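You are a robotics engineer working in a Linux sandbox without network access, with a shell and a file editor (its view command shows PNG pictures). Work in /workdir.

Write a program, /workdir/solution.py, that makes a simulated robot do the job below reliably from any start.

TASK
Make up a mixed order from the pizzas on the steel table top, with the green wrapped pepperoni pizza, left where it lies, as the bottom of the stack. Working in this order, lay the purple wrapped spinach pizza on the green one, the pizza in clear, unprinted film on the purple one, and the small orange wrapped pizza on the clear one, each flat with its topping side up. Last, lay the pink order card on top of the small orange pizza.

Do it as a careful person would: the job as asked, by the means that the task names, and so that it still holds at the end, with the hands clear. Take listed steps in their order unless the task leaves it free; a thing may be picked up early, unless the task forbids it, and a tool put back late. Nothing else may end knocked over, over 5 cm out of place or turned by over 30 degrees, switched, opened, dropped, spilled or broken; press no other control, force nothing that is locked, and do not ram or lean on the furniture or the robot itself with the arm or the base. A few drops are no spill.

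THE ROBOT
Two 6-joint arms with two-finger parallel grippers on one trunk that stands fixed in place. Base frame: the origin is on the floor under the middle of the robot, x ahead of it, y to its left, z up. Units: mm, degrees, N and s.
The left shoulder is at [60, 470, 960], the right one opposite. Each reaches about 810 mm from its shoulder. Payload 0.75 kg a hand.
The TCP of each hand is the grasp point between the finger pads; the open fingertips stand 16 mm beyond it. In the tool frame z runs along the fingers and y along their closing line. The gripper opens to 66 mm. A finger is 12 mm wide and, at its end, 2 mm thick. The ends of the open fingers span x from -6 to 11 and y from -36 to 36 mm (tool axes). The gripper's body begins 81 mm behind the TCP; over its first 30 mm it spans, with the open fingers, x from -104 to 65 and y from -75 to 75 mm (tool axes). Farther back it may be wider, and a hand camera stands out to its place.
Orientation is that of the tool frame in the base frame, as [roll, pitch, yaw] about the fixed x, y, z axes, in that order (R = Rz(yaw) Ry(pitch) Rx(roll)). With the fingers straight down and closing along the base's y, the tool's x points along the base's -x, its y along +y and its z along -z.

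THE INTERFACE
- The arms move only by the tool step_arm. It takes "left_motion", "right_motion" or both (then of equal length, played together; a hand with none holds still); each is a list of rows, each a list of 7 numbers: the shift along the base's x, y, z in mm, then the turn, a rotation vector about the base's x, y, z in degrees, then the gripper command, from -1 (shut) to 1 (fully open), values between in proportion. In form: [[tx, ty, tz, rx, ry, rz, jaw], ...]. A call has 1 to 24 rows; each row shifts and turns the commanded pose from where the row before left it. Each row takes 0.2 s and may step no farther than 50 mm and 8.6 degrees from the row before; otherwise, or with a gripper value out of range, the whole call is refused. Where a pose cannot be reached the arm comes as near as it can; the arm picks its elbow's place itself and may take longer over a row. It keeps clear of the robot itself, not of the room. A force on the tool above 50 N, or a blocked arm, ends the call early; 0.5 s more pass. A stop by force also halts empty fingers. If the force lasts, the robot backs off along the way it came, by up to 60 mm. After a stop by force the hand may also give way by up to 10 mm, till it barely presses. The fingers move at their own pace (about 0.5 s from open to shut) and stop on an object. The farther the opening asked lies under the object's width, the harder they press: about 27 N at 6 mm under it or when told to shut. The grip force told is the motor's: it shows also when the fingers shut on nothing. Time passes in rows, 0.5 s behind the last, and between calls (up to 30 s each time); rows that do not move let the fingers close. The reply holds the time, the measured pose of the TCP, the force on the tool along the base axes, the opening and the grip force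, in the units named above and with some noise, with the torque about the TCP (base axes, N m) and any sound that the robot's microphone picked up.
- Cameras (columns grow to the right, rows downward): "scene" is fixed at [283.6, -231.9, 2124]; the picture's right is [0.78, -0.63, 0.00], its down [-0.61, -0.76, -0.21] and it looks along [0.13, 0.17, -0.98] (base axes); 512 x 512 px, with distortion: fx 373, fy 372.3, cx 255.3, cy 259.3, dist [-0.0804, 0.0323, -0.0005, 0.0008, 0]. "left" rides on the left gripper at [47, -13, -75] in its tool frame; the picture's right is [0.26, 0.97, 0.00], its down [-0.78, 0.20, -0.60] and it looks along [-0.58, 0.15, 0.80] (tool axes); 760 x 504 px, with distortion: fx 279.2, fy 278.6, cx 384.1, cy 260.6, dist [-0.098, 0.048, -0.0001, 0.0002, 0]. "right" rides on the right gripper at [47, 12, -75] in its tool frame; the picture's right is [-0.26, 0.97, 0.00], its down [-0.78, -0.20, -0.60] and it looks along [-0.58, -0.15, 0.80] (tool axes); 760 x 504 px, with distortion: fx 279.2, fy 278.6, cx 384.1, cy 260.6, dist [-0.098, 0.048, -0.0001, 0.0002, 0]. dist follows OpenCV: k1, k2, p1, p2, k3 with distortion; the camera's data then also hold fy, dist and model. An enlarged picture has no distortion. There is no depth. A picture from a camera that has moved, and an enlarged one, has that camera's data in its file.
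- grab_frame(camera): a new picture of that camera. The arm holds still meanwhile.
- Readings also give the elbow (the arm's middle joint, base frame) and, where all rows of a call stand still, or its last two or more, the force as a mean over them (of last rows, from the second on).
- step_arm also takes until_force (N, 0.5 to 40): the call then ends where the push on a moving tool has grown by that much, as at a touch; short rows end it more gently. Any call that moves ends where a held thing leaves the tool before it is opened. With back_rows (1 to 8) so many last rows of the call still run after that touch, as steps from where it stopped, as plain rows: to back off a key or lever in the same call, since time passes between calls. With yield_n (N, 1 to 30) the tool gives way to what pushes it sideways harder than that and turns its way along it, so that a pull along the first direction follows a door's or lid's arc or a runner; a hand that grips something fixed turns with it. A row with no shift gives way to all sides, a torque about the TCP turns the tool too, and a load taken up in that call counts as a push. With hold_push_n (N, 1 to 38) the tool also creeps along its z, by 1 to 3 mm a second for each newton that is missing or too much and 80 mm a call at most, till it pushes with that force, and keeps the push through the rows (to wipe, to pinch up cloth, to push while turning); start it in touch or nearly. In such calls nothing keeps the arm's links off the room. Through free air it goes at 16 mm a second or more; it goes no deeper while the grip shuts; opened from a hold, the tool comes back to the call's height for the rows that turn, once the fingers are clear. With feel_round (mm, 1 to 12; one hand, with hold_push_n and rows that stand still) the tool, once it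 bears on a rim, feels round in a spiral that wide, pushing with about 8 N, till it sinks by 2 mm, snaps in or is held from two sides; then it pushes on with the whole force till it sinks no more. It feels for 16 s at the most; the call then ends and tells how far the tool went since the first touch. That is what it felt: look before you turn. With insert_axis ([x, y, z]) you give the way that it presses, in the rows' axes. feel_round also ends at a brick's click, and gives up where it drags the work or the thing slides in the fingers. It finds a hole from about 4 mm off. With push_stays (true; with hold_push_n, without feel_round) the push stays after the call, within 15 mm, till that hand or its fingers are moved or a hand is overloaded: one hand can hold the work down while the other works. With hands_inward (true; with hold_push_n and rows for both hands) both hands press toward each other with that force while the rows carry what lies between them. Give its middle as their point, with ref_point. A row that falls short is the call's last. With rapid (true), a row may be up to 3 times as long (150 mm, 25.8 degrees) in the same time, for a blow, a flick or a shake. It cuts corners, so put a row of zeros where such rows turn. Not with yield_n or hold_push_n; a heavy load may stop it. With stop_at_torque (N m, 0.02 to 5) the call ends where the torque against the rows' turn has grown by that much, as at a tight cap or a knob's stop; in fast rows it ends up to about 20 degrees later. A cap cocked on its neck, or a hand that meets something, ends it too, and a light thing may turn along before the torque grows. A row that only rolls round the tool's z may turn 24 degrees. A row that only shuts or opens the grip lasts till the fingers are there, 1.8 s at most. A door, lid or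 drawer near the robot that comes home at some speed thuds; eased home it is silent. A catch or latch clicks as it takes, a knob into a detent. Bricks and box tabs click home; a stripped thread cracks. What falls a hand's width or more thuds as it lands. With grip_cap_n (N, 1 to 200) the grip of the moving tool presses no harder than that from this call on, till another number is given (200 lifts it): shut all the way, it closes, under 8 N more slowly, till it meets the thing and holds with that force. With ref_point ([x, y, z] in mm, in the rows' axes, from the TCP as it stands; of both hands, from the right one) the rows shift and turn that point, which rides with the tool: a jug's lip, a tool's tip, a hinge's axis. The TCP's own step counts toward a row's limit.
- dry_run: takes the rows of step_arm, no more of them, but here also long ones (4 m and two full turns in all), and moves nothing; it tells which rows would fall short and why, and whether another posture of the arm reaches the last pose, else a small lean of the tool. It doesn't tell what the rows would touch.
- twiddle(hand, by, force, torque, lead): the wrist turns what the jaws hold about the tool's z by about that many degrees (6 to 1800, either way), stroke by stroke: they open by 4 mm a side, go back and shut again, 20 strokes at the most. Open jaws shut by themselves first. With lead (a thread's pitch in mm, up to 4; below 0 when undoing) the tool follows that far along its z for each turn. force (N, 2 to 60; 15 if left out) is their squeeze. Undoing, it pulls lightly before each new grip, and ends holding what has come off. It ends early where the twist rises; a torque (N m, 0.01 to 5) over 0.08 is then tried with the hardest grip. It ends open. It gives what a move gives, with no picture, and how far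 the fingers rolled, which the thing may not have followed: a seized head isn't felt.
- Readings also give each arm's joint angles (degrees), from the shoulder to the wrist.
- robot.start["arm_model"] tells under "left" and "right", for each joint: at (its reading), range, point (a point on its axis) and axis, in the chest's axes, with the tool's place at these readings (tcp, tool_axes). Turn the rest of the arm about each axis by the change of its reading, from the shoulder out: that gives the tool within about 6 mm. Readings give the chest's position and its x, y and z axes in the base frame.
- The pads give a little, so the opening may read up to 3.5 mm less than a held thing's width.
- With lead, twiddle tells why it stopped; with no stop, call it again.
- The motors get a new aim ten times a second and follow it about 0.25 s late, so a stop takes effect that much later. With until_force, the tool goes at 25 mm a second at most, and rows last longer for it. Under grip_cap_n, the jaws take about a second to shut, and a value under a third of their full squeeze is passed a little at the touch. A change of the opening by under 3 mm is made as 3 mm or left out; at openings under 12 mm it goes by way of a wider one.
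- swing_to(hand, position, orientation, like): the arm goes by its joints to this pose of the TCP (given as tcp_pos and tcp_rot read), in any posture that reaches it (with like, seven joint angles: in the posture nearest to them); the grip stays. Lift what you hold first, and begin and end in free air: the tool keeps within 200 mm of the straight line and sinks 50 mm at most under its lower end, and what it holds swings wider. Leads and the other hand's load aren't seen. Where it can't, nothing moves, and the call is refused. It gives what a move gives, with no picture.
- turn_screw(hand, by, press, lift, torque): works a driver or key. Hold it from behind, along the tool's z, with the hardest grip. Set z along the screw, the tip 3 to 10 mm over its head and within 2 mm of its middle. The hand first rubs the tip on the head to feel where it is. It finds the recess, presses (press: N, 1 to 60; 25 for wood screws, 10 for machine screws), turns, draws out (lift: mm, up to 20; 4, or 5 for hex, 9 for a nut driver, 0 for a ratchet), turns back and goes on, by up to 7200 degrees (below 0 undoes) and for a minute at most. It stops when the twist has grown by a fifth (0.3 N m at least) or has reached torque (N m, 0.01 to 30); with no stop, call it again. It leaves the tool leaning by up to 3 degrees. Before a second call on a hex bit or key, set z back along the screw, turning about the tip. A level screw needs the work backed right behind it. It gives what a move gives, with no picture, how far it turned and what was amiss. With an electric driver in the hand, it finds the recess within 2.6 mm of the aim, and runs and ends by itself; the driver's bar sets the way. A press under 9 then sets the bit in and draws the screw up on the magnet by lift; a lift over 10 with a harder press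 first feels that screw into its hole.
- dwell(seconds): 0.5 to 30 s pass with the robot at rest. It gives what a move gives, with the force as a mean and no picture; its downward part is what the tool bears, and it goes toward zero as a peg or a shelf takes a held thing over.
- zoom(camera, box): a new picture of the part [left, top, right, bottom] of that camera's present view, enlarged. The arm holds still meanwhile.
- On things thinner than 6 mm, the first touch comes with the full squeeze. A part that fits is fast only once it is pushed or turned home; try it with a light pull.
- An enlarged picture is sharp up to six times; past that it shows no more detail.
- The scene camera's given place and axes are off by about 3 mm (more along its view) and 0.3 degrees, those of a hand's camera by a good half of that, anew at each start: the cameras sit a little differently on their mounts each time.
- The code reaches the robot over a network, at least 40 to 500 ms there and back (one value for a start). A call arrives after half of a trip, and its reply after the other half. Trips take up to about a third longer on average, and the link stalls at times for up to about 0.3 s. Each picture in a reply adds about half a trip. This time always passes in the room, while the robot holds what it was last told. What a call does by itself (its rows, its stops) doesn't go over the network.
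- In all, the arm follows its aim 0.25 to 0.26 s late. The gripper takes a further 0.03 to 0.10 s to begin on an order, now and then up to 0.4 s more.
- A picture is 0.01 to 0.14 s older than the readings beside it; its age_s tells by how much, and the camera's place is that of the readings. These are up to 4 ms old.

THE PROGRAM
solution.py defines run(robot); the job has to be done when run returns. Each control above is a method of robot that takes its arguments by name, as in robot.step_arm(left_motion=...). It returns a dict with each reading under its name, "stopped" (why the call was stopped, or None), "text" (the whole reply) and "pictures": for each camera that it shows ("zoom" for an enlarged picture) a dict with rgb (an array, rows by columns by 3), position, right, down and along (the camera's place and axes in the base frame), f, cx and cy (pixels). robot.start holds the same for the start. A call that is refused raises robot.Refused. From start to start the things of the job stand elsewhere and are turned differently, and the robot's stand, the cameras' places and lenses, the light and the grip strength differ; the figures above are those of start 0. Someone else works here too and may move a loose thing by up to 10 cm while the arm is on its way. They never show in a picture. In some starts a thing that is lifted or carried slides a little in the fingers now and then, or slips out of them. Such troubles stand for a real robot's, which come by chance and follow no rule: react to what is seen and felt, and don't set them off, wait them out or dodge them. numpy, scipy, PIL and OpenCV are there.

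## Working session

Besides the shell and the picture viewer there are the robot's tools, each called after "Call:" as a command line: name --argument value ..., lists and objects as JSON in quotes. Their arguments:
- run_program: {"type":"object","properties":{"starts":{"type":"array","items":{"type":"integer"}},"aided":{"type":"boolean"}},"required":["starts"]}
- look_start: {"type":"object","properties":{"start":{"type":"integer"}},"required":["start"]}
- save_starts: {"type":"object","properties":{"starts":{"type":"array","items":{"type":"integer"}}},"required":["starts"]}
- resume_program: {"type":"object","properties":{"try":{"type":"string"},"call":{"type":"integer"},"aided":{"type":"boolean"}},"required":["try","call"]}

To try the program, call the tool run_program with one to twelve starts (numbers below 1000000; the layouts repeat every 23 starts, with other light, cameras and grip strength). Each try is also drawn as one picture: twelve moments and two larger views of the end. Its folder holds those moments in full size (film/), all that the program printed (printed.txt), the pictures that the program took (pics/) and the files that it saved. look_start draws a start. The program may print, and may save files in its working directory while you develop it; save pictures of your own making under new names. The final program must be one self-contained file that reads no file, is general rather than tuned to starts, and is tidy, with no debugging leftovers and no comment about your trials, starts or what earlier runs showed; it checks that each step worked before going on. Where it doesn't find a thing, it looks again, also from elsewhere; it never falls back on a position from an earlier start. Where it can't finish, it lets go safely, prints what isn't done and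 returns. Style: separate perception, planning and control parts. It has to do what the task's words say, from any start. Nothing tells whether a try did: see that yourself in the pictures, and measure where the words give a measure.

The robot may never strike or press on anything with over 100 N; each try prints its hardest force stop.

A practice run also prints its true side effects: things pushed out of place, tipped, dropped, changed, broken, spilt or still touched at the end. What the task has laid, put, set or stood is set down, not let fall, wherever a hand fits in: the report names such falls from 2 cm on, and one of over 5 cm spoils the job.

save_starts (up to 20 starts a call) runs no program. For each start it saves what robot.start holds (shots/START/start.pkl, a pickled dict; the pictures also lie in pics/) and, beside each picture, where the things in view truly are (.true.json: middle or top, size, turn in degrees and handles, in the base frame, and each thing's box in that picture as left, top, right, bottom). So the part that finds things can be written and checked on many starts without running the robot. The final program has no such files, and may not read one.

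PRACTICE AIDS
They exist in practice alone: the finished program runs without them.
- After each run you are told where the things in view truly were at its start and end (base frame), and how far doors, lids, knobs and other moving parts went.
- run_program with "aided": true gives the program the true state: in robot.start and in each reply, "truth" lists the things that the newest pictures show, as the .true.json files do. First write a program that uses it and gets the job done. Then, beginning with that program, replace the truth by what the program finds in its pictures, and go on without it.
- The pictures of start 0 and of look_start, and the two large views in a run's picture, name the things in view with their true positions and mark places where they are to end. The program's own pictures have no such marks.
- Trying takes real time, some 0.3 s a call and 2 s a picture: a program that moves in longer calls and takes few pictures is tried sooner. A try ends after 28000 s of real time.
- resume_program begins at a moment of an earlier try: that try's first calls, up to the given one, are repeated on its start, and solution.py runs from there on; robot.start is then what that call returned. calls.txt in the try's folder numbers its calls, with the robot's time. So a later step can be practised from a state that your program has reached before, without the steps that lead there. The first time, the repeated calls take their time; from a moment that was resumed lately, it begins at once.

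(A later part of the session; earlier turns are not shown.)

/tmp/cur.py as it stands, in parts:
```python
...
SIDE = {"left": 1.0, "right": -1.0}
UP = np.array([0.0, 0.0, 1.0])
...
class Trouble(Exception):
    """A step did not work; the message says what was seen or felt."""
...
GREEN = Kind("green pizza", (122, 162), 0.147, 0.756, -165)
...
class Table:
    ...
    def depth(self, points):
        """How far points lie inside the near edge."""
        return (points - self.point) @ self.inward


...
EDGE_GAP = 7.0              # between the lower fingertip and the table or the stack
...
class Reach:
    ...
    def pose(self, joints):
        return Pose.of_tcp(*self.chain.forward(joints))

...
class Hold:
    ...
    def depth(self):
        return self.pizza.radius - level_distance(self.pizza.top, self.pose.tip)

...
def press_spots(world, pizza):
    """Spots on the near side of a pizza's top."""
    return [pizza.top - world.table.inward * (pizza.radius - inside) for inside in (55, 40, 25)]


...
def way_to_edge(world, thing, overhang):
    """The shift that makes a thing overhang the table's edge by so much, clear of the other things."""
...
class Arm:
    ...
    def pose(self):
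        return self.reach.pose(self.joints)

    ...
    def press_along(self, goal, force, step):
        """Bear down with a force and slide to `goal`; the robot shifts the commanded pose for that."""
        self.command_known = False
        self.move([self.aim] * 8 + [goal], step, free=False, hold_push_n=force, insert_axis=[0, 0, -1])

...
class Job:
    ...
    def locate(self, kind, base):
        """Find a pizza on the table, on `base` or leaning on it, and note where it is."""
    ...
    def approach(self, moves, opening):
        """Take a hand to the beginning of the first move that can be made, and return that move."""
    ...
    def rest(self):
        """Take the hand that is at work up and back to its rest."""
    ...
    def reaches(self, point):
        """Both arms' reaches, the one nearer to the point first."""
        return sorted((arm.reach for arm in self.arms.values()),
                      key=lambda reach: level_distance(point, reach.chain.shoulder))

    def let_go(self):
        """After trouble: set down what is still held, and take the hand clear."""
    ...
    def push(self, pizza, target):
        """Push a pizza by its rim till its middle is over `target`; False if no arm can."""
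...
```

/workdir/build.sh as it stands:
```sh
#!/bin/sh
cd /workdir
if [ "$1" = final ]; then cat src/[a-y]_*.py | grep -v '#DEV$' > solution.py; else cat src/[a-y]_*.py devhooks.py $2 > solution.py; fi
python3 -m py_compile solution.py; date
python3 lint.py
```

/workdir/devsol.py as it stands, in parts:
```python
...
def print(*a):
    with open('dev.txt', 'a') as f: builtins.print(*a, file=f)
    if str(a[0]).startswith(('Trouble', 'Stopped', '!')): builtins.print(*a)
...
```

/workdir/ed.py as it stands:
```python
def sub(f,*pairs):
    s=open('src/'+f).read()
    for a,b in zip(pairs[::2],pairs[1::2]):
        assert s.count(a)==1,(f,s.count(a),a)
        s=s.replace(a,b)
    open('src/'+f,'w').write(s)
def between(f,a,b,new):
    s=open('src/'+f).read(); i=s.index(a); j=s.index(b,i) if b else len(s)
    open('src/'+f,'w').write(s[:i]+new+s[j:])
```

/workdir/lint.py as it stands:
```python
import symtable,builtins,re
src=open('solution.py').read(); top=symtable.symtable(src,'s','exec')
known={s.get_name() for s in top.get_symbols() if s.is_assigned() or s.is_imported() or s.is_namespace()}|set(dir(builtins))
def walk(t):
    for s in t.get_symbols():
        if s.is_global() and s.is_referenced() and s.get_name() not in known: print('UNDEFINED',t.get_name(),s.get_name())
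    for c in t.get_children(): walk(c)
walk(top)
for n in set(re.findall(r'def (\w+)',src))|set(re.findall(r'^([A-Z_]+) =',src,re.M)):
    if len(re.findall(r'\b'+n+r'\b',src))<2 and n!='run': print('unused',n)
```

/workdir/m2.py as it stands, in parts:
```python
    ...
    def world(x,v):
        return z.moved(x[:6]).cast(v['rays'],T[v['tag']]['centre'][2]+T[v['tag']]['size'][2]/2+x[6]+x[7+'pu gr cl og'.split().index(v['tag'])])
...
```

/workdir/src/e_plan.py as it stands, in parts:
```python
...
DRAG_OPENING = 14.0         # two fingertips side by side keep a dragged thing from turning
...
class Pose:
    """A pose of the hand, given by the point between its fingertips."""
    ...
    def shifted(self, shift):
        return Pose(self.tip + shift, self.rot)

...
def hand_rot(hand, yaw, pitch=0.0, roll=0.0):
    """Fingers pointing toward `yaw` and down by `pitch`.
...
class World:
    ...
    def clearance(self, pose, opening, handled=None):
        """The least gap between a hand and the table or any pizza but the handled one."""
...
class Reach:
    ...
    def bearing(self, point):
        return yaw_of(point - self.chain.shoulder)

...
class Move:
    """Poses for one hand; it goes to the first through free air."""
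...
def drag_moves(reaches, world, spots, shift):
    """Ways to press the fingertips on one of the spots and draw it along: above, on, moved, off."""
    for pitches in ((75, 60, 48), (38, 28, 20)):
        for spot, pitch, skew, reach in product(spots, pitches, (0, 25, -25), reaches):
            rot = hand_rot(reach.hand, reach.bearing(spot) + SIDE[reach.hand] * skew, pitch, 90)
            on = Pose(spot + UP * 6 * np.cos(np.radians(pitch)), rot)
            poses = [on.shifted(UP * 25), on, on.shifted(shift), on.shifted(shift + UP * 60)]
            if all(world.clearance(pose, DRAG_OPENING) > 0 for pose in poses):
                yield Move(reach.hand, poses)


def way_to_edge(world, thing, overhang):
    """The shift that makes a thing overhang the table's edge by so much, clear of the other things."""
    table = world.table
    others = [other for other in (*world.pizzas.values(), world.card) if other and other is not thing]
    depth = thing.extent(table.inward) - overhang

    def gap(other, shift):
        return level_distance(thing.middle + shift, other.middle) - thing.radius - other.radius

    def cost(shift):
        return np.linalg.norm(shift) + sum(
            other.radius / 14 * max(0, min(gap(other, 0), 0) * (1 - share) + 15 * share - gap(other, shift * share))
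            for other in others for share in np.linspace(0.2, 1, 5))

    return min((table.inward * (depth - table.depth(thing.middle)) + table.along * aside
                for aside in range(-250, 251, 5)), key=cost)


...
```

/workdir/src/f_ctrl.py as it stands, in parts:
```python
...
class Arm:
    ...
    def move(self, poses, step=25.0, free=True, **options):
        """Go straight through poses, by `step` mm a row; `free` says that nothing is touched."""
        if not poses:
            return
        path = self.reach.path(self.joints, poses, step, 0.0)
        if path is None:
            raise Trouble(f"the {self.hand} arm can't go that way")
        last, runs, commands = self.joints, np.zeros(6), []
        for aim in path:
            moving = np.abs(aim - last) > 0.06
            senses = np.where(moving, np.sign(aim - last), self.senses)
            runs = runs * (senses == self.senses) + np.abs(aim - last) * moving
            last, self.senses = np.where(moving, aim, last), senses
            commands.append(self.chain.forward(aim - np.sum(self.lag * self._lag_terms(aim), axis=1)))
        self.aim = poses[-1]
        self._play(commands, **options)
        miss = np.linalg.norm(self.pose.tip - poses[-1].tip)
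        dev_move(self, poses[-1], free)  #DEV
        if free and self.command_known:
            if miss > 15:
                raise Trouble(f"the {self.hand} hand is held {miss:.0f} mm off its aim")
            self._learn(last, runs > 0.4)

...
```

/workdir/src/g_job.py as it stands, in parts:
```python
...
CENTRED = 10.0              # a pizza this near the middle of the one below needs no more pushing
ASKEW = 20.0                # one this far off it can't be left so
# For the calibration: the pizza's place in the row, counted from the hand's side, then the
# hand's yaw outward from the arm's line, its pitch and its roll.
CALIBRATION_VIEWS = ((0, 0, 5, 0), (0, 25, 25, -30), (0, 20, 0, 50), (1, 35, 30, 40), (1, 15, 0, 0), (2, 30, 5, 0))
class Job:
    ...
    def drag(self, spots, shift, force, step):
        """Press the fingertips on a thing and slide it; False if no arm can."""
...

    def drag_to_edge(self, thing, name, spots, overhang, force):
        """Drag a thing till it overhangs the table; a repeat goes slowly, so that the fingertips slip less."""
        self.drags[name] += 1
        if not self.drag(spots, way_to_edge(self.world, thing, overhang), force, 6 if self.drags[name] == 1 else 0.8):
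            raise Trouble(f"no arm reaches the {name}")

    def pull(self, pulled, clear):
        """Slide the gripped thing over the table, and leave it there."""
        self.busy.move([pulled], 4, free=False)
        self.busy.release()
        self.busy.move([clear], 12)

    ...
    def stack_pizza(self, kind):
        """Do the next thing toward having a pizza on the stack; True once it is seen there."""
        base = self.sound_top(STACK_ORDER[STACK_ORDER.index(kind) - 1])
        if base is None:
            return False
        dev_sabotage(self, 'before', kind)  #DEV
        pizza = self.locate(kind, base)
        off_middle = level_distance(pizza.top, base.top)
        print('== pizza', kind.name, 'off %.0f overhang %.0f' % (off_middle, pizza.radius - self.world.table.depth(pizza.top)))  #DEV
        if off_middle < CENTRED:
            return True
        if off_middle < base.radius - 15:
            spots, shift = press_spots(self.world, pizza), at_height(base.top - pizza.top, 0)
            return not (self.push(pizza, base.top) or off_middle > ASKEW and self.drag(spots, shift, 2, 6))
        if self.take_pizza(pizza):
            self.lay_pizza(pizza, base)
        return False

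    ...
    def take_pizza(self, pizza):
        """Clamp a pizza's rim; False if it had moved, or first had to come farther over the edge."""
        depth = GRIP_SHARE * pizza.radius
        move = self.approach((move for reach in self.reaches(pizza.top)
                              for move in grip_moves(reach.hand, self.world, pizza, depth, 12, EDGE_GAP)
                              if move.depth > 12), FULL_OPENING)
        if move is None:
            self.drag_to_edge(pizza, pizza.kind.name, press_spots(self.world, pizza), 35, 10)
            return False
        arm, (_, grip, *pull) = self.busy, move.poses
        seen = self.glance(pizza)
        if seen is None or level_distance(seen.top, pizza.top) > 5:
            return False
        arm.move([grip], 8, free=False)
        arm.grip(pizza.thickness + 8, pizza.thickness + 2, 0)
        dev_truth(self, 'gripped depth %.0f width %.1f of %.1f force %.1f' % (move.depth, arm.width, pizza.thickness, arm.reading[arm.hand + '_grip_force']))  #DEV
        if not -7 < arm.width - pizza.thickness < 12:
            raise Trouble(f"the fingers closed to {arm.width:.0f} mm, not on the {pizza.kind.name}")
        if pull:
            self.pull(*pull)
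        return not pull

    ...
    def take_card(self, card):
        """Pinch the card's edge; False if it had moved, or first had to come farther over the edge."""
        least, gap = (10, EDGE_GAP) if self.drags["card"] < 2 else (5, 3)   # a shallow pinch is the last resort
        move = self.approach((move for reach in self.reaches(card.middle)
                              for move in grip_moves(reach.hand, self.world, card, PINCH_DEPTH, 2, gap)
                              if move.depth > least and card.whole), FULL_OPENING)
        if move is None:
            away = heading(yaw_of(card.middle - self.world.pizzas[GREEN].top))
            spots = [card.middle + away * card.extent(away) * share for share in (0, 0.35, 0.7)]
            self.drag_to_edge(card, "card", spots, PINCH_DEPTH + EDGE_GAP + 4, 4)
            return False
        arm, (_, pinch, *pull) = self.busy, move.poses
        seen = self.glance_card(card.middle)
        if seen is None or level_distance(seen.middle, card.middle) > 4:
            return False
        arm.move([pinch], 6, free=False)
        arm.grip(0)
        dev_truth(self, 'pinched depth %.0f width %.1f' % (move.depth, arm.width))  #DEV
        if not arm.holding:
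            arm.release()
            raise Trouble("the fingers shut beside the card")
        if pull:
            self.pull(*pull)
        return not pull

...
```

```bash
cd /workdir && python3 - <<'E'
from ed import *
between('e_plan.py','    for pitches in ((75, 60, 48), (38, 28, 20)):','\n\ndef way_to_edge','''    for pitch, skew, reach in product((75, 60, 48, 38, 28, 20), (0, 25, -25), reaches):
        rot = hand_rot(reach.hand, reach.bearing(spots[0]) + SIDE[reach.hand] * skew, pitch, 90)
        for spot in spots:
            on = Pose(spot + UP * 6 * np.cos(np.radians(pitch)), rot)
            poses = [on.shifted(UP * 25), on, on.shifted(shift), on.shifted(shift + UP * 60)]
            if all(world.clearance(pose, DRAG_OPENING) > 0 for pose in poses):
                yield Move(reach.hand, poses)
''')
sub('f_ctrl.py','if miss > 15:','if miss > (25 if self.holding else 15):')
sub('g_job.py','6 if self.drags[name] == 1 else 0.8','6 if self.drags[name] == 1 else 25')
E
cat devhooks.py; for s in 32 35 47 52 76 23; do echo == $s; grep -E '^(==|!|Trouble|Stopped|dragged)' runs/03[23]_start$s/dev.txt | cut -c1-170 | head -14; done
```

```text
import pickle, builtins
np.set_printoptions(precision=1, suppress=True, linewidth=200)
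DBG, LOG, DEV = [], [], {}
def print(*a):
    with open('dev.txt', 'a') as f: builtins.print(*a, file=f)
    if str(a[0]).startswith(('Trouble', 'Stopped', '!')): builtins.print(*a)
def dev_start(robot):
    DEV['robot'] = robot; DEV['aided'] = 'truth' in robot.start
    pickle.dump(robot.start, open('start.pkl', 'wb'))
def dev_true():
    return DEV['robot'].dry_run(left_motion=[[0, 0, 0, 0, 0, 0, 1]]).get('truth', []) if DEV['aided'] else []
def dev_move(arm, goal, free):
    p = arm.pose; r = arm.reading
    ex = {k: v for k, v in r.items() if k not in DEV['robot'].start and 'allow' not in k}
    print('  %.0f %s %s' % (r['time_s'], arm.hand[0], str(free)[0]), goal.tip.round(), 'err', p.tip - goal.tip, 'q', arm.joints.round().astype(int), 'w', arm.width, ex or '')
    if 'heard' in ex: print('! heard', ex['heard'], r['time_s'])
def dev_seen(x):
    if x is None: print('seen nothing', DBG[-3:]); return x
    T = dev_true(); name = 'card' if isinstance(x, Card) else x.kind.name
    T = [t for t in T if t['name'].split()[0] == {'card': 'order', 'clea': 'clear-wrapped', 'oran': 'small'}.get(name[:4], 'wrapped')]
    t = min(T, key=lambda t: np.linalg.norm(x.middle - t['centre']), default=None)
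    print('seen', name, x.middle, '' if name == 'card' else 'R %.1f' % x.radius, DBG[-1][1:3], t and ('err', (x.middle - t['centre']).round(1).tolist(), t['size'][0] / 2, 'tilt', t['tilt']))
    return x
def dev_truth(job, tag, cam=None):
    if cam: job.robot.grab_frame(camera=cam)
    tip = job.busy.pose.tip if job.busy else np.zeros(3)
    print(tag, tip, [(t['name'][:5], t['centre'], t.get('yaw'), t.get('tilt')) for t in dev_true() if tag == 'trouble' or level_distance(t['centre'], tip) < 170])
    if tag == 'trouble' and job.busy: print(job.busy.reading['text'][-400:])
def dev_calib(job):
    c = job.calibration
    print('calib', c.values[:7], c.values[7:24], c.values[24:], {h: (np.median(v, 0), np.std(v, 0)) for h, v in c.camera_shifts.items()}, [round(float(np.std(c._misses(s))), 2) for s in c.sightings])
    print('table', job.world.table.point, yaw_of(job.world.table.inward))
def dev_end(job):
    job.robot.zoom(camera='scene', box=[0, 0, 512, 512]) if GREEN not in job.world.pizzas else job.zoom(job.world.pizzas[GREEN].top, 260)
    pickle.dump(LOG, open('log.pkl', 'wb'))
    pickle.dump(dict(shifts=job.calibration.camera_shifts, values=job.calibration.values, sight=[{k: (dict(vars(v), rgb=None) if isinstance(v, Picture) else v) for k, v in vars(s).items()} for s in job.calibration.sightings]), open('calib.pkl', 'wb'))

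def dev_sabotage(job, when, kind, *poses):
    if not SABOTAGE: return
    rng = DEV.setdefault('rng', np.random.default_rng(int(job.robot.start['pictures']['scene']['rgb'].sum())))
    plan = DEV.setdefault('plan', {})
    if kind not in plan: plan[kind] = rng.choice(SABOTAGE.get(kind and kind.name[0], ['none']))
    if plan[kind] != when or job.world.pizzas.get(kind) and job.world.pizzas[kind].top[2] > job.world.table.z + 30: return
    plan[kind] = None; table = job.world.table
    if when == 'before':
        p = job.world.pizzas[kind]; d = rng.uniform(45, 100) + (60 if p.radius - table.depth(p.top) > 90 else 0)
        job.push(p, p.top + table.inward * d); job.world.pizzas[kind] = p; job.rest()
        print('! moved', kind.name[0], round(d)); return
    arm = job.busy; share = rng.uniform(0.25, 0.45 if kind is ORANGE else 0.62) if kind else rng.uniform(0.5, 0.75)
    if when == 'high': arm.move(poses[:1], 15)
    a, b = arm.aim, poses[-1]
    arm.move([Pose(a.tip + (b.tip - a.tip) * share, turn(turn_between(a.rot, b.rot) * share) @ a.rot)], 15)
    print('! dropped', kind and kind.name[0], when, round(share, 2))
    if kind:
        p = job.world.pizzas[kind]; H = job.world.pizzas[STACK_ORDER[STACK_ORDER.index(kind) - 1]].top[2] - table.z
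        arm.move([Pose(at_height(arm.aim.tip, table.z + p.thickness / 2 + (0.7 * H if when == 'high' else 2)), hand_rot(arm.hand, yaw_of(arm.aim.ahead)))], 5, free=False)
        arm.release()
    else: arm.grip(40)
    arm.move(arm.reach.way_out(arm.joints, 0), 15, free=False); arm.move([arm.aim.shifted(UP * 30)]); arm.grip(0)
    raise Trouble('sabotage')
SABOTAGE = None
== 32
runs/032_start32/dev.txt:! moved p 54
runs/032_start32/dev.txt:== pizza purple pizza off 288 overhang -1
runs/032_start32/dev.txt:dragged [-35.2   8.6  -0. ] [19.5, -5.8, 9.7] [628.8 223.8 928.9] [('wrapp', [733.0, 209.0, 912.0], 174.0, 0)]
runs/032_start32/dev.txt:== pizza purple pizza off 288 overhang 5
runs/032_start32/dev.txt:dragged [-29.4   8.   -0. ] [20.2, -6.9, 9.9] [629.5 225.  928.9] [('wrapp', [730.0, 210.0, 912.0], 174.0, 0)]
runs/032_start32/dev.txt:== pizza purple pizza off 288 overhang 8
runs/032_start32/dev.txt:dragged [-26.5   2.7  -0. ] [20.0, -6.8, 10.3] [628.7 222.  927.9] [('wrapp', [727.0, 211.0, 912.0], 174.0, 0)]
runs/032_start32/dev.txt:== pizza purple pizza off 288 overhang 12
runs/032_start32/dev.txt:dragged [-22.9   2.3  -0. ] [19.3, -7.1, 7.1] [626.6 221.9 927.8] [('wrapp', [723.0, 211.0, 912.0], 173.0, 0)]
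runs/032_start32/dev.txt:== pizza purple pizza off 287 overhang 16
runs/032_start32/dev.txt:dragged [-19.2   2.   -0. ] [20.1, -7.3, 7.6] [627.8 221.9 928.3] [('wrapp', [721.0, 211.0, 912.0], 173.0, 0)]
runs/032_start32/dev.txt:== pizza purple pizza off 287 overhang 18
runs/032_start32/dev.txt:dragged [-16.9   1.7  -0. ] [19.5, -6.5, 5.7] [625.7 222.  928.2] [('wrapp', [717.0, 212.0, 912.0], 173.0, 0)]
runs/032_start32/dev.txt:== pizza purple pizza off 287 overhang 21
== 35
runs/032_start35/dev.txt:! moved p 62
runs/032_start35/dev.txt:== pizza purple pizza off 305 overhang -9
runs/032_start35/dev.txt:dragged [-43.6  -0.3   0. ] [19.9, -8.1, 14.2] [546.3 175.8 923.7] [('wrapp', [657.0, 174.0, 909.0], -83.0, 0)]
runs/032_start35/dev.txt:== pizza purple pizza off 305 overhang -6
runs/032_start35/dev.txt:dragged [-40.8  -0.3   0. ] [19.6, -8.7, 11.8] [546.3 176.3 923.1] [('wrapp', [655.0, 174.0, 909.0], -83.0, 0)]
runs/032_start35/dev.txt:== pizza purple pizza off 305 overhang -4
runs/032_start35/dev.txt:dragged [-39.1  -0.3   0. ] [19.2, -8.4, 12.5] [546.3 176.3 923.1] [('wrapp', [653.0, 174.0, 909.0], -83.0, 0)]
runs/032_start35/dev.txt:== pizza purple pizza off 304 overhang -2
runs/032_start35/dev.txt:dragged [-37.2  -0.3   0. ] [19.3, -8.3, 12.1] [544.9 176.3 922.7] [('wrapp', [652.0, 174.0, 909.0], -83.0, 0)]
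runs/032_start35/dev.txt:== pizza purple pizza off 304 overhang -1
runs/032_start35/dev.txt:dragged [-35.7  -0.2   0. ] [19.9, -9.3, 11.7] [545.8 176.2 922.9] [('wrapp', [650.0, 174.0, 909.0], -84.0, 0)]
runs/032_start35/dev.txt:== pizza purple pizza off 304 overhang 1
runs/032_start35/dev.txt:dragged [-34.1  -0.2   0. ] [19.1, -8.9, 10.5] [545.4 176.1 923.3] [('wrapp', [649.0, 174.0, 909.0], -84.0, 0)]
runs/032_start35/dev.txt:== pizza purple pizza off 304 overhang 2
== 47
runs/032_start47/dev.txt:! moved p 48
runs/032_start47/dev.txt:== pizza purple pizza off 315 overhang -4
runs/032_start47/dev.txt:dragged [-39.7   8.5   0. ] [15.9, -10.3, 12.0] [532.1 156.5 919.4] [('wrapp', [679.0, 158.0, 904.0], -178.0, 0)]
runs/032_start47/dev.txt:== pizza purple pizza off 315 overhang -1
runs/032_start47/dev.txt:dragged [-36.5   8.6   0. ] [19.0, -11.7, 14.3] [534.5 157.7 921.3] [('wrapp', [677.0, 159.0, 904.0], -178.0, 0)]
runs/032_start47/dev.txt:== pizza purple pizza off 315 overhang 1
runs/032_start47/dev.txt:dragged [-33.9   8.7   0. ] [19.5, -10.7, 12.6] [533.7 158.2 921.5] [('wrapp', [674.0, 160.0, 904.0], -179.0, 0)]
runs/032_start47/dev.txt:== pizza purple pizza off 315 overhang 4
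runs/032_start47/dev.txt:dragged [-31.3   8.8   0. ] [19.7, -11.2, 14.3] [549.3 161.1 921.5] [('wrapp', [672.0, 160.0, 904.0], -179.0, 0)]
runs/032_start47/dev.txt:== pizza purple pizza off 316 overhang 6
runs/032_start47/dev.txt:dragged [-28.7   3.9   0. ] [20.5, -11.9, 11.9] [548.4 156.2 921. ] [('wrapp', [670.0, 160.0, 904.0], -179.0, 0)]
runs/032_start47/dev.txt:== pizza purple pizza off 316 overhang 8
runs/032_start47/dev.txt:dragged [-27.4   3.9   0. ] [19.9, -11.0, 17.1] [552.3 155.5 921.2] [('wrapp', [669.0, 161.0, 904.0], -180.0, 0)]
runs/032_start47/dev.txt:== pizza purple pizza off 316 overhang 9
== 52
! moved p 66
== pizza purple pizza off 313 overhang -12
dragged [-56.1   8.9  -0. ] [7.5, -2.9, 5.0] [525.5 197.1 897.9] [('wrapp', [678.0, 180.0, 904.0], 176.0, 0)]
== pizza purple pizza off 312 overhang -7
dragged [-51.3   8.5  -0. ] [30.6, -12.2, 36.4] [563.  191.2 919.2] [('wrapp', [669.0, 180.0, 904.0], 175.0, 0)]
== pizza purple pizza off 308 overhang 6
dragged [-38.2   7.6  -0. ] [30.4, -12.3, 34.5] [562.1 189.2 919.2] [('wrapp', [658.0, 180.0, 904.0], 175.0, 0)]
== pizza purple pizza off 306 overhang 21
== pizza purple pizza off 307 overhang 77
== pizza purple pizza off 69 overhang 126
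== pizza purple pizza off 0 overhang 58
! moved c 149
== pizza clear-wrapped pizza off 620 overhang -50
dragged [-94.5   6.5  -0. ] [21.0, -0.4, 10.5] [568.5 497.7 897.1] [('clear', [713.0, 484.0, 902.0], 171.0, 0)]
== 76
runs/032_start76/dev.txt:! moved p 89
runs/032_start76/dev.txt:== pizza purple pizza off 327 overhang -47
runs/032_start76/dev.txt:dragged [-82.3   6.9  -0. ] [22.3, -5.7, 15.9] [604.9 232.2 920.1] [('wrapp', [734.0, 227.0, 902.0], 179.0, 0)]
runs/032_start76/dev.txt:== pizza purple pizza off 314 overhang 27
runs/032_start76/dev.txt:== pizza purple pizza off 313 overhang 77
runs/032_start76/dev.txt:== pizza purple pizza off 74 overhang 124
runs/032_start76/dev.txt:== pizza purple pizza off 0 overhang 55
runs/032_start76/dev.txt:! moved c 121
runs/032_start76/dev.txt:== pizza clear-wrapped pizza off 612 overhang -14
runs/032_start76/dev.txt:dragged [-49.2   1.1  -0. ] [24.5, 1.7, 13.6] [609.9 524.6 912.8] [('clear', [737.0, 520.0, 899.0], 176.0, 0)]
runs/032_start76/dev.txt:== pizza clear-wrapped pizza off 607 overhang 23
runs/032_start76/dev.txt:== pizza clear-wrapped pizza off 607 overhang 77
runs/032_start76/dev.txt:== pizza clear-wrapped pizza off 77 overhang 127
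runs/032_start76/dev.txt:== pizza clear-wrapped pizza off 4 overhang 55
== 23
! moved p 95
== pizza purple pizza off 319 overhang -37
dragged [-81.9   8.9  -0. ] [20.1, -7.8, 22.2] [513.4 209.2 922.2] [('wrapp', [622.0, 202.0, 907.0], 178.0, 0)]
== pizza purple pizza off 307 overhang 34
== pizza purple pizza off 310 overhang 79
== pizza purple pizza off 75 overhang 132
== pizza purple pizza off 1 overhang 60
! moved c 118
== pizza clear-wrapped pizza off 599 overhang -13
dragged [-57.5   2.8  -0. ] [21.3, -1.5, 20.6] [541.6 496.2 917.9] [('clear', [633.0, 489.0, 905.0], 178.0, 0)]
== pizza clear-wrapped pizza off 595 overhang 30
== pizza clear-wrapped pizza off 599 overhang 77
== pizza clear-wrapped pizza off 78 overhang 128
== pizza clear-wrapped pizza off 1 overhang 56
```

```bash
cd /workdir && cat > sab4.py <<'E'
SABOTAGE = {'p': ['before']}
def _dte(self, thing, name, spots, overhang, force):
    table = self.world.table
    base = self.world.pizzas[GREEN]
    V = [('fast', 10, 25, (60, 48, 38, 28), 90, 14, 0), ('low', 10, 6, (20, 24, 28), 90, 14, 0), ('hard', 18, 6, (60, 48, 38, 28), 90, 14, 0),
         ('side', 10, 6, (48, 38, 28, 20), 90, 0, 1), ('side-', 10, 6, (48, 38, 28, 20), 90, 0, -1), ('back', 10, 6, (35, 30, 40), 0, 0, 0), ('sidehard', 18, 6, (48, 38, 28, 20), 90, 0, 1), ('plain', 10, 6, (60, 48, 38, 28), 90, 14, 0)]
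    for tag, force, step, pitches, roll, opening, side in V:
        p = self.locate(thing.kind, base)
        shift = -table.inward * 25
        sp = [p.top - table.inward * (p.radius - i) for i in (55, 45)] if not side else [p.top + (table.along * side * np.cos(a) - table.inward * np.sin(a)) * (p.radius - 25) for a in (0.1, 0.4)]
        def moves():
            for pitch, skew, reach, spot in product(pitches, (0, 25, -25), self.reaches(sp[0]), sp):
                rot = hand_rot(reach.hand, reach.bearing(spot) + SIDE[reach.hand] * skew, pitch, roll)
                on = Pose(spot + UP * (6 if roll else 2) * np.cos(np.radians(pitch)), rot)
                poses = [on.shifted(UP * 25), on, on.shifted(shift), on.shifted(shift + UP * 60)]
                if all(self.world.clearance(pose, opening) > -1 for pose in poses):
                    yield Move(reach.hand, poses, pitch)
        move = self.approach(moves(), opening)
        if move is None:
            print('! ', tag, 'unreachable'); continue
        arm, (_, on, moved, off) = self.busy, move.poses
        try:
            arm.move([on], 5, free=False)
            arm.press_along(moved, force, step)
            tip = arm.pose.tip - on.tip; f = arm.reading[arm.hand + '_wrist_force']
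            arm.move([off], 8, free=False)
            self.rest()
        except Trouble as t:
            print('! ', tag, t); self.let_go(); continue
        q = self.locate(thing.kind, base)
        print('! ', tag, 'pitch', move.depth, 'tip', tip, 'pizza', q.top - p.top, 'F', f)
        if q.radius - table.depth(q.top) > 30: self.push(q, q.top + table.inward * 45); self.rest()
    raise SystemError
Job.drag_to_edge = _dte
_run = run
def run(robot):
    try: _run(robot)
    except SystemError: pass
E
./build.sh dev sab4.py
```

```text
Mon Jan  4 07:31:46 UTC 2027
```

Call:
run_program --starts '[32,35,47,52]' --aided true

```text
start 32: the program ran to its end; ended at 289 s after 205 calls; force stops 0; side effects: none; picture: runs/035_start32/film.png
truly, at the start (base frame, mm): wrapped pizza middle [685.0, 213.0, 912.0], turned 174.0 degrees; wrapped pizza middle [659.0, -69.0, 912.0], turned 174.0 degrees; clear-wrapped pizza middle [724.0, 520.0, 909.0], turned 170.0 degrees; small wrapped pizza middle [615.0, -355.0, 913.0], turned 174.0 degrees; order card middle [559.0, -513.0, 903.0], turned -96.0 degrees
truly, at the end (base frame, mm): wrapped pizza middle [751.0, 210.0, 912.0], turned 175.0 degrees; wrapped pizza middle [659.0, -69.0, 912.0], turned 174.0 degrees; clear-wrapped pizza middle [724.0, 520.0, 909.0], turned 170.0 degrees; small wrapped pizza middle [615.0, -355.0, 913.0], turned 174.0 degrees; order card middle [559.0, -513.0, 903.0], turned -96.0 degrees; piece of crust middle [655.0, -649.0, 912.0]; scrap tub middle [653.0, -683.0, 942.0], turned -96.0 degrees; piece of crust middle [649.0, -716.0, 911.0]
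! moved p 54
!  fast pitch 60 tip [-19.9   3.    3.9] pizza [-19.1   4.6   0. ] F [20.5, -8.0, 5.6]
!  low pitch 20 tip [-20.1  -0.    5.6] pizza [0. 0. 0.] F [12.1, -3.9, 9.9]
!  hard pitch 60 tip [-15.    2.9   4.8] pizza [-1.9  0.2  0. ] F [19.7, -6.7, 14.9]
!  side pitch 48 tip [-19.8   0.7   5.2] pizza [-4.   1.4  0. ] F [17.1, -3.3, 9.8]
!  side- pitch 48 tip [-19.    3.3   5. ] pizza [-3.8  0.5  0. ] F [19.4, -10.6, 7.9]
!  back pitch 35 tip [-18.7   2.8   2. ] pizza [-2.   0.4  0. ] F [14.1, -1.6, 8.8]
!  sidehard pitch 48 tip [-17.7   1.4   4.1] pizza [ 0.3 -0.2  0. ] F [14.3, -3.0, 14.9]
!  plain pitch 60 tip [-19.1   2.1   4.1] pizza [-3.4  0.8  0. ] F [19.7, -7.0, 11.4]

start 35: the program ran to its end; ended at 327 s after 199 calls; force stops 0; side effects: none; picture: runs/035_start35/film.png
truly, at the start (base frame, mm): wrapped pizza middle [602.0, 173.0, 909.0], turned -86.0 degrees; wrapped pizza middle [598.0, -125.0, 909.0], turned -180.0 degrees; clear-wrapped pizza middle [609.0, 480.0, 907.0], turned -98.0 degrees; small wrapped pizza middle [590.0, -422.0, 910.0], turned -180.0 degrees; order card middle [550.0, -585.0, 901.0], turned -90.0 degrees
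truly, at the end (base frame, mm): wrapped pizza middle [655.0, 175.0, 909.0], turned -82.0 degrees; wrapped pizza middle [598.0, -125.0, 909.0], turned -180.0 degrees; clear-wrapped pizza middle [609.0, 480.0, 907.0], turned -98.0 degrees; small wrapped pizza middle [590.0, -422.0, 910.0], turned -180.0 degrees; order card middle [550.0, -585.0, 901.0], turned -90.0 degrees; piece of crust middle [660.0, -711.0, 909.0]; scrap tub middle [661.0, -745.0, 939.0], turned -90.0 degrees; piece of crust middle [661.0, -778.0, 909.0]
! moved p 62
!  fast pitch 60 tip [-21.1   0.4   4.5] pizza [-2.9  0.2  0. ] F [17.4, -7.8, 3.8]
!  low pitch 20 tip [-21.3  -4.6   4.5] pizza [ 0. -0.  0.] F [10.3, -5.8, 7.8]
!  hard pitch 60 tip [-12.4  -1.    4.4] pizza [-0.8  0.1  0. ] F [19.3, -6.0, 16.8]
!  side pitch 48 tip [-19.5  -2.9   4.7] pizza [-1.4  0.5  0. ] F [14.2, -3.1, 11.0]
!  side- pitch 48 tip [-19.8  -4.5   4.7] pizza [ 0. -0.  0.] F [16.9, -11.7, 12.7]
!  back pitch 35 tip [-18.4  -0.1   1.5] pizza [-0.6  0.1  0. ] F [14.2, -2.7, 8.6]
!  sidehard pitch 48 tip [-15.6  -4.8   4.8] pizza [ 0.5 -0.1  0. ] F [12.7, -3.2, 17.7]
!  plain pitch 60 tip [-17.4   1.2   3.5] pizza [-0.7  0.1  0. ] F [17.8, -6.7, 9.5]

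start 47: the program ran to its end; ended at 253 s after 186 calls; force stops 0; side effects: none; picture: runs/035_start47/film.png
truly, at the start (base frame, mm): wrapped pizza middle [636.0, 156.0, 904.0], turned -178.0 degrees; wrapped pizza middle [635.0, -154.0, 904.0], turned -178.0 degrees; clear-wrapped pizza middle [553.0, 537.0, 902.0], turned -54.0 degrees; small wrapped pizza middle [633.0, -449.0, 906.0], turned -178.0 degrees; order card middle [581.0, -615.0, 895.0], turned -88.0 degrees
truly, at the end (base frame, mm): wrapped pizza middle [675.0, 158.0, 904.0], turned -177.0 degrees; wrapped pizza middle [635.0, -154.0, 904.0], turned -178.0 degrees; clear-wrapped pizza middle [553.0, 537.0, 902.0], turned -54.0 degrees; small wrapped pizza middle [633.0, -449.0, 906.0], turned -178.0 degrees; order card middle [581.0, -615.0, 895.0], turned -88.0 degrees; piece of crust middle [701.0, -728.0, 903.0]; scrap tub middle [702.0, -762.0, 933.0], turned -88.0 degrees
! moved p 48
!  fast pitch 60 tip [-19.9  -1.1   3.8] pizza [-3.7  0.3  0. ] F [18.5, -10.5, 7.4]
!  low pitch 20 tip [-18.6  -4.4   3.8] pizza [-0. -0.  0.] F [13.0, -6.9, 8.1]
!  hard pitch 60 tip [-12.3  -1.2   4. ] pizza [-0.7 -0.   0. ] F [18.0, -8.3, 18.0]
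!  side pitch 48 tip [-18.8  -2.    3.2] pizza [-1.7  0.4  0. ] F [16.0, -6.0, 11.1]
!  side- unreachable
!  back pitch 35 tip [-17.8  -1.8   1.7] pizza [-0.3 -0.   0. ] F [12.9, -9.4, 11.2]
!  sidehard pitch 48 tip [-14.5  -4.3   2.7] pizza [ 0.7 -0.2  0. ] F [14.6, -5.5, 18.7]
!  plain pitch 60 tip [-17.   -0.    3.8] pizza [-0.8  0.1  0. ] F [17.4, -9.7, 11.0]

start 52: the program ran to its end; ended at 297 s after 197 calls; force stops 0; side effects: none; picture: runs/035_start52/film.png
truly, at the start (base frame, mm): wrapped pizza middle [615.0, 185.0, 904.0], turned 176.0 degrees; wrapped pizza middle [592.0, -119.0, 904.0], turned 176.0 degrees; clear-wrapped pizza middle [585.0, 488.0, 902.0], turned 176.0 degrees; small wrapped pizza middle [566.0, -418.0, 905.0], turned 176.0 degrees; order card middle [503.0, -569.0, 895.0], turned -94.0 degrees
truly, at the end (base frame, mm): wrapped pizza middle [650.0, 182.0, 904.0], turned 176.0 degrees; wrapped pizza middle [592.0, -119.0, 904.0], turned 176.0 degrees; clear-wrapped pizza middle [585.0, 488.0, 902.0], turned 176.0 degrees; small wrapped pizza middle [566.0, -418.0, 905.0], turned 176.0 degrees; order card middle [503.0, -569.0, 895.0], turned -94.0 degrees; piece of crust middle [603.0, -703.0, 904.0]; scrap tub middle [601.0, -736.0, 934.0], turned -94.0 degrees; piece of crust middle [599.0, -770.0, 903.0]
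! moved p 66
!  fast pitch 60 tip [-15.6   0.    3.8] pizza [-17.2   2.3   0. ] F [17.5, -5.2, 13.3]
!  low pitch 20 tip [-21.   -3.6   3.7] pizza [-0. -0.  0.] F [11.5, -4.7, 7.2]
!  hard pitch 60 tip [-13.3  -1.1   4. ] pizza [-1.9 -0.5  0. ] F [18.9, -6.0, 18.1]
!  side pitch 48 tip [-19.1  -2.3   4.5] pizza [-3.7  0.1  0. ] F [16.2, -2.6, 10.1]
!  side- pitch 48 tip [-18.6   1.5   4. ] pizza [-4.1 -0.1  0. ] F [22.2, -12.9, 8.2]
!  back pitch 35 tip [-16.8  -0.8   1.6] pizza [-1.5  0.3  0. ] F [12.2, -6.6, 11.4]
!  sidehard pitch 48 tip [-15.1  -3.6   4.2] pizza [-0.2  0.   0. ] F [13.7, -1.5, 17.5]
!  plain pitch 60 tip [-17.6   0.    3.9] pizza [-2.5  0.1  0. ] F [17.2, -7.0, 10.6]
```

```bash
cd /workdir && python3 - <<'E'
s=open('sab4.py').read()
i=s.index('    V = ['); j=s.index('    for tag, force')
s=s[:i]+'''    P = (85, 80, 75, 70, 65, 60, 55, 48)
    V = [('pad', 10, 6, (75, 70, 65, 60, 55, 50, 45, 40), 0, 66, 0), ('light', 4, 6, (60, 48), 90, 14, 0), ('lightfast', 4, 25, (60, 48), 90, 14, 0), ('steep', 10, 6, P, 90, 14, 0),
         ('steepfast', 10, 25, P, 90, 14, 0), ('fast7', 7, 25, (60, 48), 90, 14, 0), ('fast15', 15, 25, (60, 48), 90, 14, 0), ('vfast', 10, 44, (60, 48), 90, 14, 0)]
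'''+s[j:]
s=s.replace("shift = -table.inward * 25","shift = -table.inward * (40 if step > 30 else 18 if tag[:3] in ('ste', 'pad') else 25)")
s=s.replace("for i in (55, 45)]","for i in ((22,) if tag[:3] == 'ste' else (28, 22) if tag == 'pad' else (55, 45))]")
s=s.replace("                poses = [on.shifted","                if tag == 'pad': on = Pose(spot + UP * 2 - rot[:, 1] * np.sign(rot[2, 1]) * 33, rot)\n                poses = [on.shifted")
open('sab4.py','w').write(s)
E
./build.sh dev sab4.py
```

```text
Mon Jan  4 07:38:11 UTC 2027
```

Call:
run_program --starts '[32,35,47,52]' --aided true

```text
start 32: the program ran to its end; ended at 305 s after 213 calls; force stops 0; side effects: none; picture: runs/036_start32/film.png
truly, at the start (base frame, mm): wrapped pizza middle [685.0, 213.0, 912.0], turned 174.0 degrees; wrapped pizza middle [659.0, -69.0, 912.0], turned 174.0 degrees; clear-wrapped pizza middle [724.0, 520.0, 909.0], turned 170.0 degrees; small wrapped pizza middle [615.0, -355.0, 913.0], turned 174.0 degrees; order card middle [559.0, -513.0, 903.0], turned -96.0 degrees
truly, at the end (base frame, mm): wrapped pizza middle [735.0, 206.0, 912.0], turned 178.0 degrees; wrapped pizza middle [659.0, -69.0, 912.0], turned 174.0 degrees; clear-wrapped pizza middle [724.0, 520.0, 909.0], turned 170.0 degrees; small wrapped pizza middle [615.0, -355.0, 913.0], turned 174.0 degrees; order card middle [559.0, -513.0, 903.0], turned -96.0 degrees; piece of crust middle [655.0, -649.0, 912.0]; scrap tub middle [653.0, -683.0, 942.0], turned -96.0 degrees; piece of crust middle [649.0, -716.0, 911.0]
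! moved p 54
!  pad pitch 75 tip [-10.3   0.4  -2.1] pizza [-0.4  0.   0. ] F [19.7, -6.8, 12.2]
!  light pitch 60 tip [-22.1   2.1   3.6] pizza [-4.2  0.4  0. ] F [21.9, -8.4, 4.8]
!  lightfast pitch 60 tip [-23.3   1.4   3.8] pizza [-9.2  0.5  0. ] F [23.3, -10.0, 1.3]
!  steep pitch 70 tip [-16.1   0.4   2.2] pizza [-2.1 -0.   0. ] F [19.8, -8.4, 5.7]
!  steepfast pitch 70 tip [-15.8   0.2   3.5] pizza [-11.8   0.9   0. ] F [22.0, -9.7, 3.4]
!  fast7 pitch 60 tip [-23.5   1.1   3. ] pizza [-19.6   1.8   0. ] F [19.4, -9.3, 1.8]
!  fast15 pitch 60 tip [-20.1   0.4   3.6] pizza [-15.2   0.3   0. ] F [20.3, -8.0, 6.2]
!  vfast pitch 60 tip [-35.6   2.5   4.1] pizza [-31.5   2.5   0. ] F [17.6, -7.9, 4.3]

start 35: the program ran to its end; ended at 323 s after 198 calls; force stops 0; side effects: none; picture: runs/036_start35/film.png
truly, at the start (base frame, mm): wrapped pizza middle [602.0, 173.0, 909.0], turned -86.0 degrees; wrapped pizza middle [598.0, -125.0, 909.0], turned -180.0 degrees; clear-wrapped pizza middle [609.0, 480.0, 907.0], turned -98.0 degrees; small wrapped pizza middle [590.0, -422.0, 910.0], turned -180.0 degrees; order card middle [550.0, -585.0, 901.0], turned -90.0 degrees
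truly, at the end (base frame, mm): wrapped pizza middle [636.0, 177.0, 909.0], turned -85.0 degrees; wrapped pizza middle [598.0, -125.0, 909.0], turned -180.0 degrees; clear-wrapped pizza middle [609.0, 480.0, 907.0], turned -98.0 degrees; small wrapped pizza middle [590.0, -422.0, 910.0], turned -180.0 degrees; order card middle [550.0, -585.0, 901.0], turned -90.0 degrees; piece of crust middle [660.0, -711.0, 909.0]; scrap tub middle [661.0, -745.0, 939.0], turned -90.0 degrees; piece of crust middle [661.0, -778.0, 909.0]
! moved p 62
!  pad pitch 75 tip [-8.9 -0.8 -3.1] pizza [-0.5 -0.   0. ] F [18.0, -5.9, 12.5]
!  light pitch 60 tip [-21.8  -0.4   3. ] pizza [-0.2  0.   0. ] F [16.6, -7.7, 4.5]
!  lightfast pitch 60 tip [-21.9  -0.6   3. ] pizza [-0.7  0.   0. ] F [19.1, -9.5, 1.0]
!  steep pitch 80 tip [-14.4   0.1   1.4] pizza [-0.6  0.1  0. ] F [19.7, -10.5, 9.3]
!  steepfast pitch 80 tip [-12.7   0.1   1.7] pizza [-2.8  0.1  0. ] F [20.3, -10.8, 9.0]
!  fast7 pitch 60 tip [-21.9  -0.5   2.2] pizza [-2.   0.4  0. ] F [17.9, -9.3, 2.4]
!  fast15 pitch 60 tip [-19.1  -0.3   2.4] pizza [-7.9  0.6  0. ] F [17.6, -7.8, 7.0]
!  vfast pitch 60 tip [-33.1  -1.    3.5] pizza [-11.7   0.7   0. ] F [16.5, -6.1, 8.4]

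start 47: the program ran to its end; ended at 283 s after 204 calls; force stops 0; side effects: none; picture: runs/036_start47/film.png
truly, at the start (base frame, mm): wrapped pizza middle [636.0, 156.0, 904.0], turned -178.0 degrees; wrapped pizza middle [635.0, -154.0, 904.0], turned -178.0 degrees; clear-wrapped pizza middle [553.0, 537.0, 902.0], turned -54.0 degrees; small wrapped pizza middle [633.0, -449.0, 906.0], turned -178.0 degrees; order card middle [581.0, -615.0, 895.0], turned -88.0 degrees
truly, at the end (base frame, mm): wrapped pizza middle [688.0, 162.0, 904.0], turned 179.0 degrees; wrapped pizza middle [635.0, -154.0, 904.0], turned -178.0 degrees; clear-wrapped pizza middle [553.0, 537.0, 902.0], turned -54.0 degrees; small wrapped pizza middle [633.0, -449.0, 906.0], turned -178.0 degrees; order card middle [581.0, -615.0, 895.0], turned -88.0 degrees; piece of crust middle [701.0, -728.0, 903.0]; scrap tub middle [702.0, -762.0, 933.0], turned -88.0 degrees
! moved p 48
!  pad pitch 75 tip [-7.6 -1.3 -1.6] pizza [-0.4  0.   0. ] F [19.0, -9.3, 14.6]
!  light pitch 60 tip [-20.3  -1.1   4.5] pizza [-1.6  0.2  0. ] F [17.8, -10.8, 5.9]
!  lightfast pitch 60 tip [-20.1  -0.1   4.7] pizza [-2.7  0.3  0. ] F [18.1, -11.4, 3.5]
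!  steep pitch 80 tip [-12.6   0.4   4.1] pizza [-1.9  0.2  0. ] F [22.2, -12.8, 12.4]
!  steepfast pitch 80 tip [-13.2   0.1   3.8] pizza [-5.6 -0.2  0. ] F [22.7, -14.4, 6.7]
!  fast7 pitch 60 tip [-20.6  -1.5   4.6] pizza [-4.7  0.3  0. ] F [18.4, -10.4, 4.1]
!  fast15 pitch 60 tip [-18.3  -1.    4.2] pizza [-5.   0.4  0. ] F [18.0, -9.9, 8.0]
!  vfast pitch 60 tip [-34.   -1.7   4.1] pizza [-13.5   0.    0. ] F [16.6, -10.3, 6.4]

start 52: the program ran to its end; ended at 328 s after 212 calls; force stops 0; side effects: none; picture: runs/036_start52/film.png
truly, at the start (base frame, mm): wrapped pizza middle [615.0, 185.0, 904.0], turned 176.0 degrees; wrapped pizza middle [592.0, -119.0, 904.0], turned 176.0 degrees; clear-wrapped pizza middle [585.0, 488.0, 902.0], turned 176.0 degrees; small wrapped pizza middle [566.0, -418.0, 905.0], turned 176.0 degrees; order card middle [503.0, -569.0, 895.0], turned -94.0 degrees
truly, at the end (base frame, mm): wrapped pizza middle [679.0, 180.0, 904.0], turned 176.0 degrees; wrapped pizza middle [592.0, -119.0, 904.0], turned 176.0 degrees; clear-wrapped pizza middle [585.0, 488.0, 902.0], turned 176.0 degrees; small wrapped pizza middle [566.0, -418.0, 905.0], turned 176.0 degrees; order card middle [503.0, -569.0, 895.0], turned -94.0 degrees; piece of crust middle [603.0, -703.0, 904.0]; scrap tub middle [601.0, -736.0, 934.0], turned -94.0 degrees; piece of crust middle [599.0, -770.0, 903.0]
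! moved p 66
!  pad pitch 75 tip [-8.2 -0.4 -2.3] pizza [-3.  -0.2  0. ] F [18.1, -7.2, 13.5]
!  light pitch 60 tip [-20.    0.2   4. ] pizza [-4.4  0.6  0. ] F [18.1, -7.5, 7.1]
!  lightfast pitch 60 tip [-23.1   1.1   4. ] pizza [-7.1  1.2  0. ] F [19.3, -8.7, 1.2]
!  steep pitch 85 tip [-13.6   0.6   3. ] pizza [-5.1  0.6  0. ] F [22.1, -10.5, 10.1]
!  steepfast pitch 85 tip [-15.1   2.    2.6] pizza [-9.6  0.8  0. ] F [22.3, -12.3, 6.6]
!  fast7 pitch 60 tip [-22.5   1.3   3.6] pizza [-16.1   2.4   0. ] F [17.6, -8.4, 4.2]
!  fast15 pitch 60 tip [-18.4   0.9   4.1] pizza [-17.8   2.4   0. ] F [17.4, -6.7, 8.6]
!  vfast pitch 60 tip [-34.1   1.9   3.8] pizza [-29.7   0.4   0. ] F [16.5, -7.4, 6.0]
```

```bash
cd /workdir && python3 - <<'E'
from ed import *
between('g_job.py','    def drag_to_edge(','    def pull(','''    def drag_to_edge(self, thing, name, spots, overhang, force, step):
        """Drag a thing toward where it overhangs the table by so much."""
        self.drags[name] += 1
        if not self.drag(spots, way_to_edge(self.world, thing, overhang), force, step):
            raise Trouble(f"no arm reaches the {name}")

''')
sub('g_job.py',
'''            self.drag_to_edge(pizza, pizza.kind.name, press_spots(self.world, pizza), 35, 10)
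''','''            overhang, step = (55, BRISK) if self.drags[pizza.kind.name] else (35, GENTLE)
            self.drag_to_edge(pizza, pizza.kind.name, press_spots(self.world, pizza), overhang, 10, step)
''',
'PINCH_DEPTH + EDGE_GAP + 4, 4)','PINCH_DEPTH + EDGE_GAP + 4, 4, GENTLE)',
'self.drag(spots, shift, 2, 6))','self.drag(spots, shift, 2, GENTLE))',
'''ASKEW = 20.0                # one this far off it can't be left so
''','''ASKEW = 20.0                # one this far off it can't be left so
GENTLE, BRISK = 6.0, 44.0   # mm a row in a drag; in a brisk one the fingertips slip less
''')
E
echo "SABOTAGE = {'p': ['before'], 'c': ['before']}" > sab5.py; ./build.sh dev sab5.py
```

```text
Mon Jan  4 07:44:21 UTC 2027
```

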